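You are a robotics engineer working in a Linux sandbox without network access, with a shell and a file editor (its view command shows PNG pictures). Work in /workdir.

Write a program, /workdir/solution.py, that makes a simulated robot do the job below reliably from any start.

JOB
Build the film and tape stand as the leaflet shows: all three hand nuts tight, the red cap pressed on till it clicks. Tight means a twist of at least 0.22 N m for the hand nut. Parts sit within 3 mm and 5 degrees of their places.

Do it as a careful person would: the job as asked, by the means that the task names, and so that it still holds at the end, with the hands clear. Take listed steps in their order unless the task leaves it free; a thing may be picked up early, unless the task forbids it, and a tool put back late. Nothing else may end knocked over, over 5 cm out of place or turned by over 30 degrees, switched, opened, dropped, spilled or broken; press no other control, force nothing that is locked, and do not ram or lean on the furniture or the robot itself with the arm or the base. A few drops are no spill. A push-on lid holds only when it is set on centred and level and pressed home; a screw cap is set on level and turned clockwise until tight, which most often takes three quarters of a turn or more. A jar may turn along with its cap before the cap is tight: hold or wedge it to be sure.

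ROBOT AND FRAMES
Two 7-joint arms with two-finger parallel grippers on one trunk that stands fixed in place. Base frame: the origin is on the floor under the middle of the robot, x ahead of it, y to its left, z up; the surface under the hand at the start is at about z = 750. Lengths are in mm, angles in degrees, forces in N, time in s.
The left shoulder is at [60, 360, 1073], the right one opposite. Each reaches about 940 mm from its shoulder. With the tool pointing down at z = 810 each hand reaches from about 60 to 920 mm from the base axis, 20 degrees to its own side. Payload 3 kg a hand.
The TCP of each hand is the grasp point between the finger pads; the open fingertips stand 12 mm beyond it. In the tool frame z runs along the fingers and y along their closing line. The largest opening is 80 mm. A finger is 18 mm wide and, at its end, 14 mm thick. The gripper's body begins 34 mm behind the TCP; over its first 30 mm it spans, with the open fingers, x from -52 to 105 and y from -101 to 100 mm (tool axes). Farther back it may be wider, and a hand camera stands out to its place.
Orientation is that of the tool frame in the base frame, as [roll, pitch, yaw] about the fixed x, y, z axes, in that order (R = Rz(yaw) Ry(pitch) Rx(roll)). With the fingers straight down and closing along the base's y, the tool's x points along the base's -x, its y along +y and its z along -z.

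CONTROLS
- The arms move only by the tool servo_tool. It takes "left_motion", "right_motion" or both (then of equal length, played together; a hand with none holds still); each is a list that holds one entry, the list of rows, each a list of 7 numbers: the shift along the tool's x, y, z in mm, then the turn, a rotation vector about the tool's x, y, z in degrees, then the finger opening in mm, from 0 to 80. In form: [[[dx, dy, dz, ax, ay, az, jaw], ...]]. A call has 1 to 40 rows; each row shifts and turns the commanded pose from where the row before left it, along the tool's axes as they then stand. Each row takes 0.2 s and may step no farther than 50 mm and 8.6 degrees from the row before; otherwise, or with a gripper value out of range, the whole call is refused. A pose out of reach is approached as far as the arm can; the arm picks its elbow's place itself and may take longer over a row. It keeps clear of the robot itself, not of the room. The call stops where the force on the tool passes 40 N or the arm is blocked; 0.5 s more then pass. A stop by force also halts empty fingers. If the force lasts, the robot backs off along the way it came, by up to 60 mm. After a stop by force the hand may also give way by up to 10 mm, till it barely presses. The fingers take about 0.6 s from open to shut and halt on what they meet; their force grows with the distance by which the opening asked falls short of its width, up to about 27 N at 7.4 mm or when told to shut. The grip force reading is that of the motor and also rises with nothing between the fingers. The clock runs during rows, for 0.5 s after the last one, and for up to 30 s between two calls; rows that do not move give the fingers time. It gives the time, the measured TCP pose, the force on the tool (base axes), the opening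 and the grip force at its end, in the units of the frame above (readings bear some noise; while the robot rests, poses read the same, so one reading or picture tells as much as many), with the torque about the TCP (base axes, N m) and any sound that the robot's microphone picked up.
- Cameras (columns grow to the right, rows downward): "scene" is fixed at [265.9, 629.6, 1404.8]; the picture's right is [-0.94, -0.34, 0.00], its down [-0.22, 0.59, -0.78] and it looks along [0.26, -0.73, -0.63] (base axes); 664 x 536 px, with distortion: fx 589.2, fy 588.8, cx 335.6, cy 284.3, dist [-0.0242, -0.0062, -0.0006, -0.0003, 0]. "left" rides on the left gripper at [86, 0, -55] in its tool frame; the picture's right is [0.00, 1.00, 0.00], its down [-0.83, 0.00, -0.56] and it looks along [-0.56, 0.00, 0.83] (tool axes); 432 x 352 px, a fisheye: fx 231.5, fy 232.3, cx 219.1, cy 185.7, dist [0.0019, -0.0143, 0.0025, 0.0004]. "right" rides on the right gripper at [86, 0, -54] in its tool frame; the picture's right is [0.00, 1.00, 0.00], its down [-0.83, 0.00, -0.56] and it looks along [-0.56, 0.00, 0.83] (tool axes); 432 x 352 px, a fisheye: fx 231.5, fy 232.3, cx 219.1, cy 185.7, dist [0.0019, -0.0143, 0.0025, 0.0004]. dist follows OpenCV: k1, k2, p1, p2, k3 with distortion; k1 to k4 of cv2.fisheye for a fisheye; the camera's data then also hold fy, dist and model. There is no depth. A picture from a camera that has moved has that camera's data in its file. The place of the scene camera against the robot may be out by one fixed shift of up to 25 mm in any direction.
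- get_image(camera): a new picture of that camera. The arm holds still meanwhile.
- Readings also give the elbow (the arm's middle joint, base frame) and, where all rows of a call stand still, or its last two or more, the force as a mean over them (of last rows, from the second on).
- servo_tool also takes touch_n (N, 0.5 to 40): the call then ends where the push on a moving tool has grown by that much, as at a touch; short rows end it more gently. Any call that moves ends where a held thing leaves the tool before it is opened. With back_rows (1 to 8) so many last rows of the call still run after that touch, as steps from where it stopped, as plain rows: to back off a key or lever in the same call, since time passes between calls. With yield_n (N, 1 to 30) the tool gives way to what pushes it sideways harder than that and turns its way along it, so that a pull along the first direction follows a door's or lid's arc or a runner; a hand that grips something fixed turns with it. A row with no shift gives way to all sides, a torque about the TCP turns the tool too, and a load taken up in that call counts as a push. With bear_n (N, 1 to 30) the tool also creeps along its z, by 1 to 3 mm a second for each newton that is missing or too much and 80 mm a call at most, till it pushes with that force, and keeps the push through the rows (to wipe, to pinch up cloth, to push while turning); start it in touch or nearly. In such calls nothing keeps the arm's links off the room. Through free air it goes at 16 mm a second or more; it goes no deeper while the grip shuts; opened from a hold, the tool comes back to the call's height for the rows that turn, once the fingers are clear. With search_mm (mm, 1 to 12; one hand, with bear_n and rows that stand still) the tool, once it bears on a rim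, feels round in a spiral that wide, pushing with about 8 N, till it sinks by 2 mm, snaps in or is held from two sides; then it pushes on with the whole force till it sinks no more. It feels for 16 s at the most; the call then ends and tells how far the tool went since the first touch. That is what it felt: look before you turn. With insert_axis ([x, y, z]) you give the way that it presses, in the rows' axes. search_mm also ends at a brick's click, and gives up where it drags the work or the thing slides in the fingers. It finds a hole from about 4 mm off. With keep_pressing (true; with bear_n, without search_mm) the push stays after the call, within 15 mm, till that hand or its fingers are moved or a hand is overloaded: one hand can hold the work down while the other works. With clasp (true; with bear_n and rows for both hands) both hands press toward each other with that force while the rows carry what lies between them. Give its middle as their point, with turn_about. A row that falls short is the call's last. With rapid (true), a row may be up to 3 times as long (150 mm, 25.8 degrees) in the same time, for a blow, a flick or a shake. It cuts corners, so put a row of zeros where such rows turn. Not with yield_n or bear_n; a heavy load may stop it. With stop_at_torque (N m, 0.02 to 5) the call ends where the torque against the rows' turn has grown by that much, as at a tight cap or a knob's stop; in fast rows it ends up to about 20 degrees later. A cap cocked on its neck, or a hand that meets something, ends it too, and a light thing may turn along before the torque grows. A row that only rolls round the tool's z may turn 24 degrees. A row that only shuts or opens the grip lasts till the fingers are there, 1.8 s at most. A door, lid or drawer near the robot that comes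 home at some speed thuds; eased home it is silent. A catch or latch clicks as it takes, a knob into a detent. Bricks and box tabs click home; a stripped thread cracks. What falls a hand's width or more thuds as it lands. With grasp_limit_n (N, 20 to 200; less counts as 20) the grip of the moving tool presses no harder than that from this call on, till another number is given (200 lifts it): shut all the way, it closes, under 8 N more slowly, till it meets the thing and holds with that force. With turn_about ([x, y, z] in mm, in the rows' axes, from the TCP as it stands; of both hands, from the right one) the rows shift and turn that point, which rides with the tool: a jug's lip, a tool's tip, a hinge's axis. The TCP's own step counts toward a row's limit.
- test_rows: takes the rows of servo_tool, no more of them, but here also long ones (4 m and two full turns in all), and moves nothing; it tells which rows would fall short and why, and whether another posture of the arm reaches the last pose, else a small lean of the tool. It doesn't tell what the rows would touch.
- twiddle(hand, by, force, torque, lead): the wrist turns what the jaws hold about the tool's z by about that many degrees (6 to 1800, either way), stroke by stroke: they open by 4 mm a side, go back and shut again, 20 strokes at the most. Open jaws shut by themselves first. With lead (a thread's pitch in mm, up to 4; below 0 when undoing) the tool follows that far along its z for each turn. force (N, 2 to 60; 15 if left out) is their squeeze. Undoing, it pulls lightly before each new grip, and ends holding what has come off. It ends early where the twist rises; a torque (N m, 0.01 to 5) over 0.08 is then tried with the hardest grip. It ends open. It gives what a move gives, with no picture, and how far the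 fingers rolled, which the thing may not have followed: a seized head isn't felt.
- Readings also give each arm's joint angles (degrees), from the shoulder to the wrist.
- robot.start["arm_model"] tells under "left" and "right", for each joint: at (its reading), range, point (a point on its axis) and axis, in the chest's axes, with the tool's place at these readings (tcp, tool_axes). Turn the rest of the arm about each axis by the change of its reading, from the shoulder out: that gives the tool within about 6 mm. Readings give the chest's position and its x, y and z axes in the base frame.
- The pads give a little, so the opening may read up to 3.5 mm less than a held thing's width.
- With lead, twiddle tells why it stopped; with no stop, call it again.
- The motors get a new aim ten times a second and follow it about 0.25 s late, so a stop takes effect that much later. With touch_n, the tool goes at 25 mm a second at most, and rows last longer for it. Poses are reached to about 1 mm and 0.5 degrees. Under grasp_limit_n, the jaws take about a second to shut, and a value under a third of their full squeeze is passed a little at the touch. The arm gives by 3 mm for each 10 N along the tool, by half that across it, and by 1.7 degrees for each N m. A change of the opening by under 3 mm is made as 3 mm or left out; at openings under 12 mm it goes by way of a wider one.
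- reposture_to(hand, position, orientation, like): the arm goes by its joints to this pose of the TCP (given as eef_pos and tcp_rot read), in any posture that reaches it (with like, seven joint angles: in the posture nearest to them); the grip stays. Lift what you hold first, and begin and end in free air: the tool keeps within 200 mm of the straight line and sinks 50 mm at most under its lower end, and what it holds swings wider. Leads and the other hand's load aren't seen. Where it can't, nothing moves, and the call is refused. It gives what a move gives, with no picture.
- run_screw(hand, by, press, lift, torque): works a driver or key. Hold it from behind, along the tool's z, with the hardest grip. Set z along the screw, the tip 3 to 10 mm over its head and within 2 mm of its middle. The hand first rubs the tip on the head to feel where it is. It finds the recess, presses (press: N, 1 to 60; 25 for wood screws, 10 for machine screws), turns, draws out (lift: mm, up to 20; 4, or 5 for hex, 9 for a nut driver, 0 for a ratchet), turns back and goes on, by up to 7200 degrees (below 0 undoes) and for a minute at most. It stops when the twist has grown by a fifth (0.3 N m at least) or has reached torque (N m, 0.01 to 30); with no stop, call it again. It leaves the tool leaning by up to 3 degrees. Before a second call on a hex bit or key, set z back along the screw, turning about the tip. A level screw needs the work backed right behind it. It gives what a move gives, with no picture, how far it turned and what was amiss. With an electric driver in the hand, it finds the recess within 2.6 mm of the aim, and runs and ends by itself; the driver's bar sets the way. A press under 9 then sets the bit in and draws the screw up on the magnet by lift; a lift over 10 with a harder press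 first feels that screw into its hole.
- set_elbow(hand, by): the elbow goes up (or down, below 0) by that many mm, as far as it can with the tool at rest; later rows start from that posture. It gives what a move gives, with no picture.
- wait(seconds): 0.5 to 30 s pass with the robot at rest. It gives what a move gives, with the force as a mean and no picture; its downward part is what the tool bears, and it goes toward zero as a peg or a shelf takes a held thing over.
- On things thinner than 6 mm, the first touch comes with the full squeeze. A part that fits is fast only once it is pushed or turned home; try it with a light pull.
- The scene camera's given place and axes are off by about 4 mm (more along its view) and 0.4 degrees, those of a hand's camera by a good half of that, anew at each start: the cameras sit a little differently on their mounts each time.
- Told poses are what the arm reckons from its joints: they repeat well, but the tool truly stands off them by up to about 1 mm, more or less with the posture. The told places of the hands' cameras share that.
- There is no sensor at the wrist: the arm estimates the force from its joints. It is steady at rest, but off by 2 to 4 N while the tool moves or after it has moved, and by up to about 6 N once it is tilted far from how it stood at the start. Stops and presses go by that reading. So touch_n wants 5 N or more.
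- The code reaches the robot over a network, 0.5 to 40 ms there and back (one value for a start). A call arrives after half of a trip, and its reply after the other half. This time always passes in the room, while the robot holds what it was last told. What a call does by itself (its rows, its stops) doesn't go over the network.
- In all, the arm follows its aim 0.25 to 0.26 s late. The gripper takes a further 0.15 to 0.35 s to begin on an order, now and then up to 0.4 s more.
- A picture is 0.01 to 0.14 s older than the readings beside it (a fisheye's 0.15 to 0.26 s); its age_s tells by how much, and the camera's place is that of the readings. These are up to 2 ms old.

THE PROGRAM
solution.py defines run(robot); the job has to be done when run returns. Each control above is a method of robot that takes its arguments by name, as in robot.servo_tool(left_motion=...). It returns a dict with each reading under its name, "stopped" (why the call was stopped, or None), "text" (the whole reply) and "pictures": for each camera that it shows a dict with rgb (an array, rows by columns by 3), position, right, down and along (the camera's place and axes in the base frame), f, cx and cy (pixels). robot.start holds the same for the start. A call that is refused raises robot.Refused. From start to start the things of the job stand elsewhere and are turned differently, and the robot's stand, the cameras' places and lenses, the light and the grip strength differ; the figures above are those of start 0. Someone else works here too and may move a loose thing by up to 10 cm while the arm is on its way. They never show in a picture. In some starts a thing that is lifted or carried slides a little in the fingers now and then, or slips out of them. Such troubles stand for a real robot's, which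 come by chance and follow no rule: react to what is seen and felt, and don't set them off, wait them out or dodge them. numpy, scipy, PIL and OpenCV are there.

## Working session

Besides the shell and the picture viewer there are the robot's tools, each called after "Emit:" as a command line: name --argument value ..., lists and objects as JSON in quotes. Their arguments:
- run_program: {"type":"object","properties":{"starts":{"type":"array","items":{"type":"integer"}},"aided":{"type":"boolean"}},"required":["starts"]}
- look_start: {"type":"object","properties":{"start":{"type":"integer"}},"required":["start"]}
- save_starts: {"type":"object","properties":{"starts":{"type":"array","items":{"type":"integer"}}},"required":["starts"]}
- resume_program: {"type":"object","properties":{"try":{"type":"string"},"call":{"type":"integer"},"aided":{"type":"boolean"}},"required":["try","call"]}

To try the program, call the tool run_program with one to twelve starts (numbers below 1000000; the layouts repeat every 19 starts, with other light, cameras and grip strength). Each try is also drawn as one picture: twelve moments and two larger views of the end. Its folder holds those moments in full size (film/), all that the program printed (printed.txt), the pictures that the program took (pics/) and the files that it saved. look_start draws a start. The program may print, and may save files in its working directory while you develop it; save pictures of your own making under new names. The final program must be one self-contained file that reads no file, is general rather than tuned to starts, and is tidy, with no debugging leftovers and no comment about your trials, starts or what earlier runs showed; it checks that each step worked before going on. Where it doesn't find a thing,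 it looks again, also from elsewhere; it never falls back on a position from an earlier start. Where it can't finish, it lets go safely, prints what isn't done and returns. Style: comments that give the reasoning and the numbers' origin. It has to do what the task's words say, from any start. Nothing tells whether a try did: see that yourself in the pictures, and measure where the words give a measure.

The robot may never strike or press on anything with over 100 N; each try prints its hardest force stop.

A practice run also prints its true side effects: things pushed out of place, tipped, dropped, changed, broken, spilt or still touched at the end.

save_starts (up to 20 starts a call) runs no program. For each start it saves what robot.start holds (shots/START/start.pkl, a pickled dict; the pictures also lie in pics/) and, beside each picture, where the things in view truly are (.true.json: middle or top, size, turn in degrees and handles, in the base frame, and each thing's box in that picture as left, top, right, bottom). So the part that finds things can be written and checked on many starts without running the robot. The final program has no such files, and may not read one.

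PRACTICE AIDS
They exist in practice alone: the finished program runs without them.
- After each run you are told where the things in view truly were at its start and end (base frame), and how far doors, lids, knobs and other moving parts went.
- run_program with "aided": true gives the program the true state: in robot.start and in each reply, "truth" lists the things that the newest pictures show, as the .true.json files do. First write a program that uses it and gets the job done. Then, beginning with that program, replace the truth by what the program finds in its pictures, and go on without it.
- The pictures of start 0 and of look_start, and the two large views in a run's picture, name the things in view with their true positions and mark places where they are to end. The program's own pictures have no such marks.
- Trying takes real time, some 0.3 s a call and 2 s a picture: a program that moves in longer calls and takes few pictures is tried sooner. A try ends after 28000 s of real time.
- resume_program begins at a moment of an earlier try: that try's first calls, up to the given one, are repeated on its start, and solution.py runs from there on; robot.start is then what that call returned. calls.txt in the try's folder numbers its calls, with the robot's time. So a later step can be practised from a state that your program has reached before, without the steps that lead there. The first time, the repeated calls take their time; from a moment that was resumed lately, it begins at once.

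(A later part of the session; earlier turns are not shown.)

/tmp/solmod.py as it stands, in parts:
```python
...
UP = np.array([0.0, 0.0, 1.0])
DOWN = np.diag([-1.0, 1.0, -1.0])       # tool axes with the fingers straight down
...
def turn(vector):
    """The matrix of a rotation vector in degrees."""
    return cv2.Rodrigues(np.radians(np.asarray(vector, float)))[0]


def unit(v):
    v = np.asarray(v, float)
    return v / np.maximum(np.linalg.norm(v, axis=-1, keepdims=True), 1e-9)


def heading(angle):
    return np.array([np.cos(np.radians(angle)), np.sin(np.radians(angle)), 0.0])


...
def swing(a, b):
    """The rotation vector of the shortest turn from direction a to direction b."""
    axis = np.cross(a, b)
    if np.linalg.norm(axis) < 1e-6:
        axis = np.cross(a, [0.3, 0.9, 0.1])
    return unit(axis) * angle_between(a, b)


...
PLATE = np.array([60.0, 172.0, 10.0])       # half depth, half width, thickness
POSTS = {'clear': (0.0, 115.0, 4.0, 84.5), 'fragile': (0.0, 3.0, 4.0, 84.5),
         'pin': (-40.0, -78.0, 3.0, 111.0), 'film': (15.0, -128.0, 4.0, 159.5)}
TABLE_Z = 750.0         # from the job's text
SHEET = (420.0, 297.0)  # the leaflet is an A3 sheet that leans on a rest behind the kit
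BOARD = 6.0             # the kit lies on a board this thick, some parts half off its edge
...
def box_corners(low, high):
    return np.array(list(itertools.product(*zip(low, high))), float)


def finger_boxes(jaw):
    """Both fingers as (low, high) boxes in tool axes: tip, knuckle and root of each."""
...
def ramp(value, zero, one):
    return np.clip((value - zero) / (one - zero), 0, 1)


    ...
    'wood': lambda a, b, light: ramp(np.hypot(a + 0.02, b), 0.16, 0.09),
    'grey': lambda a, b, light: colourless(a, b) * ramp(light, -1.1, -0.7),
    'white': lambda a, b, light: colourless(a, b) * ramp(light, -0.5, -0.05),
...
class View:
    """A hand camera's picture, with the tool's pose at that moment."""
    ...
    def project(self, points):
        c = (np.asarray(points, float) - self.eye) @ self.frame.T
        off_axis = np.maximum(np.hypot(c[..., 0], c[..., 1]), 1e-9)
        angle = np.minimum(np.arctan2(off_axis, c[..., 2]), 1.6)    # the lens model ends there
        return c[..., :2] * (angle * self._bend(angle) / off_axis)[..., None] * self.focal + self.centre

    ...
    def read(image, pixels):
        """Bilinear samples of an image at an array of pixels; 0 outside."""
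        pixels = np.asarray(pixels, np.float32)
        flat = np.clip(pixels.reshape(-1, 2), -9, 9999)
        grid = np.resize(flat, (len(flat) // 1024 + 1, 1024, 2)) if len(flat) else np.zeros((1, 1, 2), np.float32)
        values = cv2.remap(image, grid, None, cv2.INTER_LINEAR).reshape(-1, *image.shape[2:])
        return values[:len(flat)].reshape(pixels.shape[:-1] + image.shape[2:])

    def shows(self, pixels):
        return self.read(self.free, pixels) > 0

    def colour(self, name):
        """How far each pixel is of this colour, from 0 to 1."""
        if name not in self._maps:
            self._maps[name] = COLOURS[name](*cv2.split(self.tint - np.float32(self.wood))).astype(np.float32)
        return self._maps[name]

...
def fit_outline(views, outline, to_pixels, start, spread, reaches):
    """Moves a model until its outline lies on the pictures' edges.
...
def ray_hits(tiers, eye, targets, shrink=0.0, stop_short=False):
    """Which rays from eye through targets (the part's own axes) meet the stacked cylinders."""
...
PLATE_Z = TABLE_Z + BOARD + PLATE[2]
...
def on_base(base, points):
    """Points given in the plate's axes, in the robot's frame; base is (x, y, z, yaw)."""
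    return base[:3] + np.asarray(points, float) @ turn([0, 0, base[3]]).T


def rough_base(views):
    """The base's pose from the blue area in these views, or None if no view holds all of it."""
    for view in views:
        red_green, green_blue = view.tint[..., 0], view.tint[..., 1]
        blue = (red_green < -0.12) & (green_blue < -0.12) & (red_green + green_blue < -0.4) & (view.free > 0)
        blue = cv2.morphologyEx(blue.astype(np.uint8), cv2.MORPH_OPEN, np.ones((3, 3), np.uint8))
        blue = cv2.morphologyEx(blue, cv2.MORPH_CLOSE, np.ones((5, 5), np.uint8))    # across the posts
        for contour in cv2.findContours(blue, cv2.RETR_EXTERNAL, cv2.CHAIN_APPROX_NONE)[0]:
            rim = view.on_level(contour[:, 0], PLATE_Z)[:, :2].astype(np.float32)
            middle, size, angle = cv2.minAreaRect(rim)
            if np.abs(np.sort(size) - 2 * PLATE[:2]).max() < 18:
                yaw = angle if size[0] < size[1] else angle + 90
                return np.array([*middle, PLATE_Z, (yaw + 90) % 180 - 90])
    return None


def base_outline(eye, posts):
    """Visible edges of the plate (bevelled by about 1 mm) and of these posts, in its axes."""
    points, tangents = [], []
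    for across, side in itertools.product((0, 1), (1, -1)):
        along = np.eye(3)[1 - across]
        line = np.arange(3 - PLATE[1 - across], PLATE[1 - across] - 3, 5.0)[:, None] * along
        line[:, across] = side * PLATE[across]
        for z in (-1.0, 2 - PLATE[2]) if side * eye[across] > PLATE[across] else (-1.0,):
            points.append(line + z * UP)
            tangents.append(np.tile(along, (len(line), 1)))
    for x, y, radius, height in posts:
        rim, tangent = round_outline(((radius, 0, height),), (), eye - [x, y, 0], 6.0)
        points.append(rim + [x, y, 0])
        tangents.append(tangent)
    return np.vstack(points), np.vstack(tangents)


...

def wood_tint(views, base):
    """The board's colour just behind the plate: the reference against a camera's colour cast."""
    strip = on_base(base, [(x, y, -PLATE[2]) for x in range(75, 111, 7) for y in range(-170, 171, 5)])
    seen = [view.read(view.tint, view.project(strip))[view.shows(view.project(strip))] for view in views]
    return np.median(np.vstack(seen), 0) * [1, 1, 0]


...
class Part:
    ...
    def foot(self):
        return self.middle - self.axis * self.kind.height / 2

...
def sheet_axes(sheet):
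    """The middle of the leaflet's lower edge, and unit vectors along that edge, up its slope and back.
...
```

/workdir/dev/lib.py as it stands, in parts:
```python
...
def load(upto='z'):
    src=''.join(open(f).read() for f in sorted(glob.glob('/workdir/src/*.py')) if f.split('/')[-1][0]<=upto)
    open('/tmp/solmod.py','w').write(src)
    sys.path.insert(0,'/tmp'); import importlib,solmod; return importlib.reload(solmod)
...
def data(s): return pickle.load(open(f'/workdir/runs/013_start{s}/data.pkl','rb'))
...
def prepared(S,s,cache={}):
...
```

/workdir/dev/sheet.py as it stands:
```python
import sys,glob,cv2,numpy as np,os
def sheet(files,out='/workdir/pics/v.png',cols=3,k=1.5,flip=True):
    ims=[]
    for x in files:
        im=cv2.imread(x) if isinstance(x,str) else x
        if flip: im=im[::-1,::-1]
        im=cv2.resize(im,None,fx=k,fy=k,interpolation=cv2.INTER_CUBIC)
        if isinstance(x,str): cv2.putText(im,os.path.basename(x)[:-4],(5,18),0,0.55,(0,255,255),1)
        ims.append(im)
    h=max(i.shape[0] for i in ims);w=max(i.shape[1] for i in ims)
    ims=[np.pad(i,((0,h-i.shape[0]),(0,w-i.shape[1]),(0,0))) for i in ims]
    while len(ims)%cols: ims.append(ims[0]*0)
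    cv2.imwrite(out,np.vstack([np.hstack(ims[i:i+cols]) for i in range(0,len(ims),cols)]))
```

```bash
cd /workdir; export OMP_NUM_THREADS=1; cat > /tmp/t10.py <<'E'
import sys,time;sys.path.insert(0,'dev')
from lib import *;from sheet import sheet
S=load()
D=prepared(S,21);b=D['b']
X,Y=np.meshgrid(np.arange(520,-460,-2.),np.arange(800,-900,-2.),indexing='ij');P=np.dstack([X+b[0],Y+b[1],0*X+752])
best=np.full(X.shape,1e9);im=np.zeros((*X.shape,3),'u1')
for v in D['views']:
    V=v['V'];u=V.project(P);d=np.linalg.norm(P-V.eye,axis=-1)/(V.eye[2]-750);m=V.shows(u)&(d<best)&(V.eye[2]>1000)
    im[m]=V.read(V.picture['rgb'],u)[m][:,::-1];best[m]=d[m]
for y in range(-800,801,100): cv2.putText(im,str(y),(int((800-y)/2)-10,10),0,.35,(0,255,255));cv2.line(im,(int((800-y)/2),12),(int((800-y)/2),20),(0,255,255))
for x in range(-400,501,100): cv2.putText(im,str(x),(2,int((520-x)/2)+4),0,.35,(0,255,255))
cv2.imwrite('pics/v.png',cv2.resize(im,None,fx=1.5,fy=1.5))
E
python3 /tmp/t10.py
```

```text
(no output)
```

View /workdir/pics/v.png

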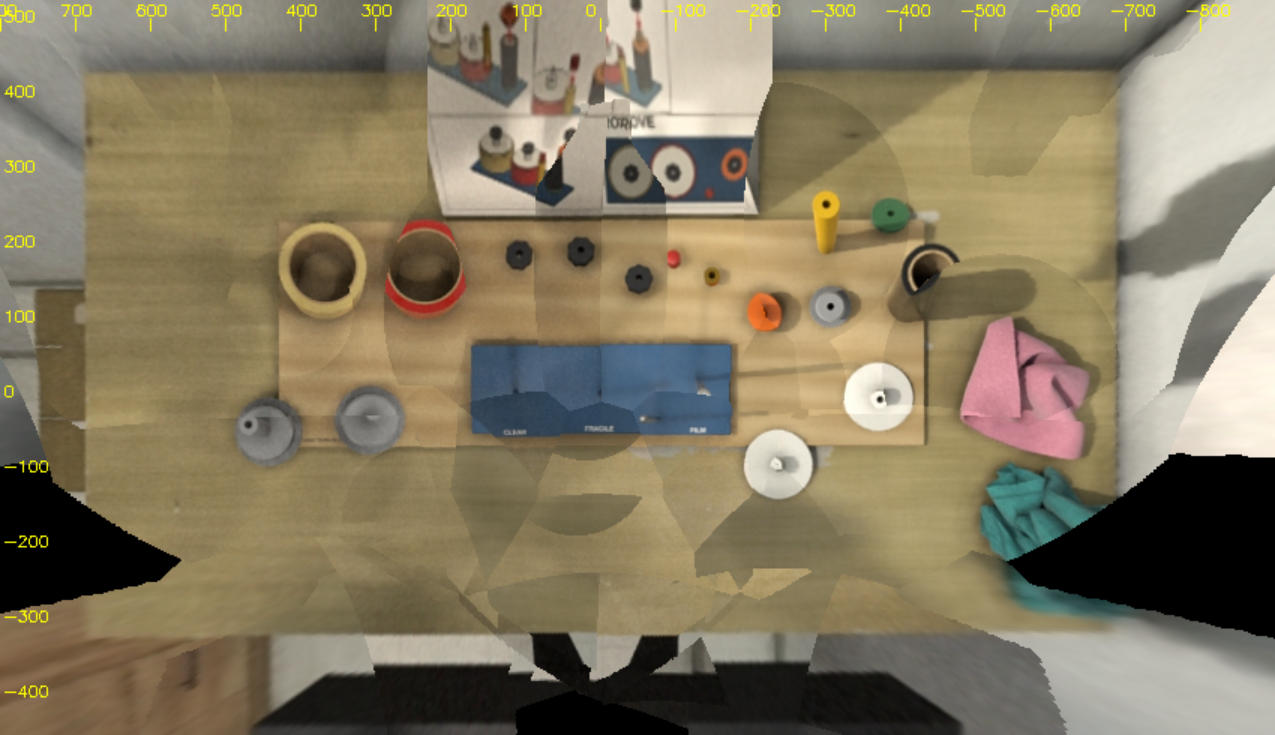

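```bash
cd /workdir
python3 - <<'E'
p='src/c_view.py';s=open(p).read()
s=s.replace("""    'grey': lambda""","""    'blue': lambda a, b, light: ramp(a + b, -0.62, -0.8) * ramp(b, -0.38, -0.48),
    'grey': lambda""")
open(p,'w').write(s)
p='src/d_base.py';s=open(p).read()
a=s.index("def rough_base");b=s.index("def base_outline")
s=s[:a]+'''def rough_base(views):
    """The pose of the plate's rectangle that best covers the blue seen from above, or None."""
    cell = 3.0
    size = tuple(int(round(2 * half / cell)) | 1 for half in PLATE[1::-1])
    xs, ys = np.meshgrid(np.arange(150, 950, cell), np.arange(-600, 600, cell), indexing='ij')
    blue, wood = np.zeros(xs.shape, np.float32), np.zeros(xs.shape, np.float32)
    for view in views:
        pixels = view.project(np.dstack([xs, ys, np.full(xs.shape, PLATE_Z)]))
        blue = np.maximum(blue, view.read(view.colour('blue'), pixels) * view.shows(pixels))
        wood = np.maximum(wood, view.read(view.colour('wood'), pixels) * view.shows(pixels))
    plan = blue - 0.5 * wood * (1 - blue)
    best, pose = 0.3, None          # a full stand hides up to about half of the plate
    for yaw in np.arange(-44, 45, 2.0):
        warp = cv2.getRotationMatrix2D((xs.shape[1] / 2, xs.shape[0] / 2), -yaw, 1)
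        cover = cv2.blur(cv2.warpAffine(plan, warp, xs.shape[::-1]), size)
        _, value, _, at = cv2.minMaxLoc(cover)
        if value > best:
            column, row = cv2.invertAffineTransform(warp) @ [*at, 1]
            best, pose = value, np.array([xs[0, 0] + cell * row, ys[0, 0] + cell * column, PLATE_Z, yaw])
    return pose


'''+s[b:]
s=s.replace('''def wood_tint(''','''def hidden(parts, eye, points):
    """Which points lie behind one of these parts, seen from eye."""
    behind = np.zeros(len(points), bool)
    for part in parts:
        frame = part.frame
        behind |= ray_hits(part.kind.tiers, (eye - part.foot) @ frame, (points - part.foot) @ frame,
                           shrink=-2.0, stop_short=True)
    return behind


def track_base(view, base, parts, spread):
    """The base's pose refitted to the plate edges that the parts leave in view, and their support."""
    def outline(view, p):
        points, tangents = base_outline((view.eye - p[:3]) @ turn([0, 0, p[3]]), ())
        seen = ~hidden(parts, view.eye, on_base(p, points))
        return points[seen], tangents[seen]

    p, support = fit_outline([view], outline, lambda view, p, points: view.project(on_base(p, points)), base,
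                             (spread, spread, 0.3, spread / 2), (7, 4, 2.5, 1.5, 1.5))
    return p, support[0]


def wood_tint(''')
open(p,'w').write(s)
E
cat > src/f_hand.py <<'E'
# ---------------------------------------------------------------------------------------------
# Moving a hand
# ---------------------------------------------------------------------------------------------

@dataclass(frozen=True, eq=False)
class Pose:
    """A tool pose: fingers down, turned by yaw (not wrapped), then leaned by a level rotation vector."""
    pos: np.ndarray
    yaw: float = 0.0
    lean: np.ndarray = field(default_factory=lambda: np.zeros(3))

    @classmethod
    def of(cls, pos, axes, near_yaw):
        lean = swing(-UP, axes[:, 2])
        flat = turn(-lean) @ axes @ DOWN
        yaw = np.degrees(np.arctan2(flat[1, 0], flat[0, 0]))
        return cls(np.asarray(pos, float), near_yaw + (yaw - near_yaw + 180) % 360 - 180, lean)

    @classmethod
    def pitched(cls, pos, yaw, pitch):
        """Turned about the closing line, so that the fingertips point away from the camera's side."""
        return cls(np.asarray(pos, float), yaw, -pitch * heading(yaw + 90))

    @property
    def axes(self):
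        return turn(self.lean) @ turn([0, 0, self.yaw]) @ DOWN

    def at(self, pos):
        return Pose(np.asarray(pos, float), self.yaw, self.lean)

    def raised(self, by):
        return self.at(self.pos + by * UP)

    def at_height(self, z):
        return self.raised(z - self.pos[2])

    def toward(self, goal, share):
        return Pose(*(a + share * (b - a) for a, b in
                      ((self.pos, goal.pos), (self.yaw, goal.yaw), (self.lean, goal.lean))))

    def steps_to(self, goal, length, angle):
        """Poses along the straight way to goal, at most this far and this many degrees apart."""
        turning = np.hypot(goal.yaw - self.yaw, np.linalg.norm(goal.lean - self.lean))
        count = max(1, int(np.ceil(max(np.linalg.norm(goal.pos - self.pos) / length, turning / angle))))
        return [self.toward(goal, (k + 1) / count) for k in range(count)]

    def to_world(self, part):
        return Part(part.kind, self.pos + self.axes @ part.middle, self.axes @ part.axis)

    def to_tool(self, part):
        return Part(part.kind, (part.middle - self.pos) @ self.axes, part.axis @ self.axes)


class Hand:
    """One arm, its camera, and what it holds."""

    def __init__(self, robot, side):
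        self.robot, self.side = robot, side
        self.sign = 1 if side == 'left' else -1
        self.shoulder = np.array([60.0, 360.0 * self.sign, 1073.0])
        self.mount = np.zeros(6)
        self.wood = np.array([0.15, 0.3, 0.0])      # a first guess, until the board is seen
        self.base = None        # the base's pose as this arm reckons it
        self.load = None        # the held part, in tool axes
        self.take(robot.start)
        self.aim, self.jaw = self.pose, min(80.0, self.width)

    def take(self, reply):
        """Keeps the readings of a reply."""
        pos = np.array(reply[self.side + '_eef_pos'], float)
        axes = Rotation.from_euler('xyz', reply[self.side + '_tcp_rot'], degrees=True).as_matrix()
        self.pose = Pose.of(pos, axes, self.bearing(pos) + self.sign * reply[self.side + '_joint angles'][6])
        self.width = reply[self.side + '_gripper_width']
        self.force = np.array(reply[self.side + '_force'], float)

    def bearing(self, pos):
        return np.degrees(np.arctan2(pos[1] - self.shoulder[1], pos[0] - self.shoulder[0]))

    def wrist(self, pose):
        """The sixth joint's middle, 207 behind the TCP and 88 toward the shoulder, and that direction."""
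        along = pose.axes[:, 2]
        back = self.shoulder - pose.pos
        inward = unit(back - (back @ along) * along)
        return pose.pos - 207 * along + 88 * inward, inward

    def spare_reach(self, pose):
        """The stretched arm puts the wrist 716 from the shoulder."""
        return 716 - np.linalg.norm(self.wrist(pose)[0] - self.shoulder)

    def spare_roll(self, pose):
        """The last joint goes from -209 to 119 degrees and reads about the yaw off the arm's bearing."""
        return 164 - abs(self.sign * (pose.yaw - self.bearing(pose.pos)) + 45)

    def yaws(self, pos, step):
        """The yaws that the last joint allows at this place, with 15 degrees to spare."""
        return self.bearing(pos) - 45 * self.sign + np.arange(-149, 150, step)

    def move(self, *goals, jaw=None, step=45.0, rest=0, **options):
        """Goes straight through the goals, then rests for some rows.  Returns the last reply."""
        self.jaw = float(np.clip(self.jaw if jaw is None else jaw, 0, 80))
        rows, here = [], self.aim
        for goal in goals:
            for there in here.steps_to(goal, step, 7.5):
                shift = (there.pos - here.pos) @ here.axes
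                rotation = Rotation.from_matrix(here.axes.T @ there.axes).as_rotvec(degrees=True)
                rows.append([*map(float, shift), *map(float, rotation), self.jaw])
                here = there
        rows += [[0.0] * 6 + [self.jaw]] * max(rest, 0 if rows else 1)
        for first in range(0, len(rows), 40):
            reply = self.robot.servo_tool(**{self.side + '_motion': [rows[first:first + 40]]}, **options)
            self.take(reply)
            if reply['stopped']:
                break
        # Rows count from the commanded pose, which a stop or a press sets back to where the tool is.
        astray = np.linalg.norm(self.pose.pos - here.pos) > 2 or np.abs(self.pose.axes - here.axes).max() > 0.025
        self.aim = self.pose if reply['stopped'] or astray or 'bear_n' in options else here
        return reply

    def twiddle(self, **options):
        reply = self.robot.twiddle(hand=self.side, **options)
        self.take(reply)
        self.aim, self.jaw = self.pose, self.width
        return reply

    def look(self):
        picture = self.robot.get_image(camera=self.side)['pictures'][self.side]
        return View(picture, self.pose.pos, self.pose.axes, self.width, self.mount, self.wood)


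E
cat > src/g_plan.py <<'E'
# ---------------------------------------------------------------------------------------------
# Keeping clear of things
# ---------------------------------------------------------------------------------------------

# The rest of the hand as (low, high) boxes in tool axes, measured in pictures of it.
HAND_BOXES = (((-22, -101, -75), (22, 101, -34)),       # palm
              ((-26, -101, -110), (26, 101, -60)),
              ((-52, -16, -84), (-22, 16, -42)),        # cable box
              ((70, -16, -88), (112, 16, -46)),         # camera
              ((22, -12, -105), (82, 12, -66)),         # its bracket
              ((-46, -46, -290), (46, 46, -100)),       # wrist
              ((-88, -26, -150), (88, 26, -110)))       # the grip on the wrist


def surface(part):
    """Points about 7 mm apart on a part's flanks and upper faces, with a radius that closes the gaps."""
    points = []
    for radius, low, high in part.kind.tiers:
        rings = [(radius, z) for z in np.linspace(low, high, int((high - low) / 12) + 2)]
        rings += [(r, high) for r in np.arange(radius - 9, part.kind.wall - 10 if part.kind.wall else 0, -9)]
        for r, z in rings:
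            a = np.linspace(0, 2 * np.pi, int(r * 0.9) + 3, endpoint=False)
            points.append(np.c_[r * np.cos(a), r * np.sin(a), np.full(len(a), z)])
    points = part.foot + np.vstack(points) @ part.frame.T
    return np.c_[points, np.full(len(points), 1.0)]


def fixtures(base, sheet):
    """Obstacle points (x, y, z, radius) of the plate, its posts and the leaflet."""
    plate = on_base(base, list(itertools.product(np.linspace(-PLATE[0], PLATE[0], 11),
                                                 np.linspace(-PLATE[1], PLATE[1], 30), [0])))
    points = [np.c_[plate, np.zeros(len(plate))]]
    for x, y, radius, height in POSTS.values():
        post = on_base(base, [(x, y, z) for z in np.arange(height - radius, 0, -6)])
        points.append(np.c_[post, np.full(len(post), radius)])
    if sheet is not None:
        origin, across, up, _ = sheet_axes(sheet)
        grid = np.array(list(itertools.product(np.linspace(-0.5, 0.5, 31), np.linspace(0, 1, 23)))) * SHEET
        points.append(np.c_[origin + grid[:, :1] * across + grid[:, 1:] * up, np.full(len(grid), 3.0)])
    return np.vstack(points)


def box_gap(boxes, points, radii):
    low, high = np.moveaxis(np.array(boxes, float), 1, 0)
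    outside = np.maximum(np.maximum(low - points[:, None], points[:, None] - high), 0)
    return (np.sqrt((outside ** 2).sum(-1)).min(1) - radii).min()


def rod_gap(start, end, radius, obstacles):
    along = end - start
    share = np.clip((obstacles[:, :3] - start) @ along / (along @ along), 0, 1)
    return (np.linalg.norm(obstacles[:, :3] - start - share[:, None] * along, axis=1) - obstacles[:, 3]).min() - radius


def clearance(hand, pose, jaw, obstacles, load=None):
    """The least distance, up to 40, of the hand, its forearm and its load from the obstacles and the board."""
    axes = pose.axes
    lowest = min((box_corners(*box) @ axes[2]).min() for box in HAND_BOXES[:4]) + pose.pos[2]
    gaps = [40.0, lowest - TABLE_Z - BOARD]
    near = obstacles[np.linalg.norm(obstacles[:, :3] - pose.pos + 70 * axes[:, 2], axis=1) < 230]
    if len(near):
        gaps.append(box_gap((*HAND_BOXES, *finger_boxes(jaw)), (near[:, :3] - pose.pos) @ axes, near[:, 3]))
    wrist, inward = hand.wrist(pose)
    high = obstacles[obstacles[:, 2] > min(wrist[2], hand.shoulder[2]) - 120]
    if len(high):
        # The wrist's housings are about 100 thick; the elbow lies over the line to the shoulder.
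        across, to_shoulder = np.cross(axes[:, 2], inward), unit(hand.shoulder - wrist)
        gaps += [rod_gap(wrist - 88 * inward, wrist, 48, high), rod_gap(wrist - 75 * across, wrist + 75 * across, 50, high),
                 rod_gap(wrist + 100 * to_shoulder, wrist + 350 * to_shoulder, 58, high)]
    if load is not None:
        part = pose.to_world(load)
        gaps.append(part.foot[2] - TABLE_Z - BOARD)
        if len(near):
            local = (near[:, :3] - part.middle) @ part.frame
            outside = np.c_[np.hypot(*local[:, :2].T) - part.kind.radius, abs(local[:, 2]) - part.kind.height / 2]
            gaps.append((np.linalg.norm(np.maximum(outside, 0), axis=1) - near[:, 3]).min())
    return min(gaps)


def shaft_clearance(hand, pose, jaw, obstacles, enough=3.0):
    """The clearance on the way straight down to this pose; stops early once it is not enough."""
    gap = 40.0
    for rise in (0, 25, 50, 80, 110, 140):
        gap = min(gap, clearance(hand, pose.raised(rise), jaw, obstacles))
        if gap < enough:
            break
    return gap


def route(hand, goal, obstacles):
    """Waypoints to goal: up, across at the lowest height that clears everything by 15, and down."""
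    start = hand.aim
    for z in np.arange(max(start.pos[2], goal.pos[2]), 1160, 12):
        across = start.at_height(z).steps_to(goal.at_height(z), 20, 10)
        # The ends may be tighter than the way between them, as they were chosen with care.
        needed = min(15, 1 + min(clearance(hand, end.at_height(z), hand.jaw, obstacles, hand.load)
                                 for end in (start, goal)) if len(across) < 2 else 15)
        if all(clearance(hand, pose, hand.jaw, obstacles, hand.load) >= needed - 2 for pose in across) and needed > 3:
            break
    return [start.at_height(z), goal.at_height(z), goal]


def opening(kind):
    """The jaws' opening on the way to a grip: 10 mm of play on each side."""
    return min(80.0, kind.width + 22)


@dataclass(eq=False)
class Choice:
    cost: float
    hand: Hand
    pose: Pose


def strain(hand, pose):
    """A cost that keeps the arm from its stretched pose and its last joint from needless turns."""
    return 0.5 * max(0, 25 - hand.spare_reach(pose)) + 0.015 * abs(pose.yaw - hand.aim.yaw) \
        + 0.1 * max(0, 35 - hand.spare_roll(pose))


def best_pose(hand, options, jaw, obstacles):
    """The best Choice among (cost, pose) options that the arm reaches with 4 mm of clearance, or None."""
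    best = None
    options = [(cost + strain(hand, pose), pose) for cost, pose in options if hand.spare_reach(pose) >= 0]
    for cost, pose in sorted(options, key=lambda option: option[0]):
        if best is not None and cost >= best.cost:
            break
        gap = shaft_clearance(hand, pose, jaw, obstacles, 4.0)
        cost += 0.1 * max(0, 24 - gap) ** 2
        if gap >= 4 and (best is None or cost < best.cost):
            best = Choice(cost, hand, pose)
    return best


def grip_pose(part, yaw, pitch, side):
    """The tool on a part, along its axis but for the pitch; side picks a wide roll's wall."""
    kind = part.kind
    axes = part.frame @ Pose.pitched(np.zeros(3), yaw, pitch).axes
    # Pitched fingers dip a corner, 9 from their middle, and are raised by as much.
    dip = 12 * np.cos(np.radians(pitch)) + 9 * abs(np.sin(np.radians(pitch))) - 12
    height = kind.grip + (dip if kind.grip < 35 else 0)
    return Pose.of(part.foot + height * part.axis + side * kind.wall * axes[:, 1], axes, yaw)


def choose_grip(hand, part, obstacles):
    """The best grip on a standing part.  A pitch reaches farther, but the part must then be regripped."""
    options = [(0 if pitch == 0 else 40 + abs(pitch), grip_pose(part, yaw, pitch, side))
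               for pitch in (0, 8, -8, 14, -14, 20, -20, -26, -32, -38)
               for yaw in hand.yaws(part.middle, 10.6)
               for side in ((1, -1) if part.kind.wall else (1,))]
    return best_pose(hand, options, opening(part.kind), obstacles)


def holding_upright(load, foot, yaw):
    """The tool pose that stands the held part upright with its foot at this place."""
    axes = Pose(np.zeros(3), yaw).axes
    axes = turn(swing(axes @ load.axis, UP)) @ axes
    return Pose.of(foot - axes @ load.foot, axes, yaw)


E
```

```text
(no output)
```

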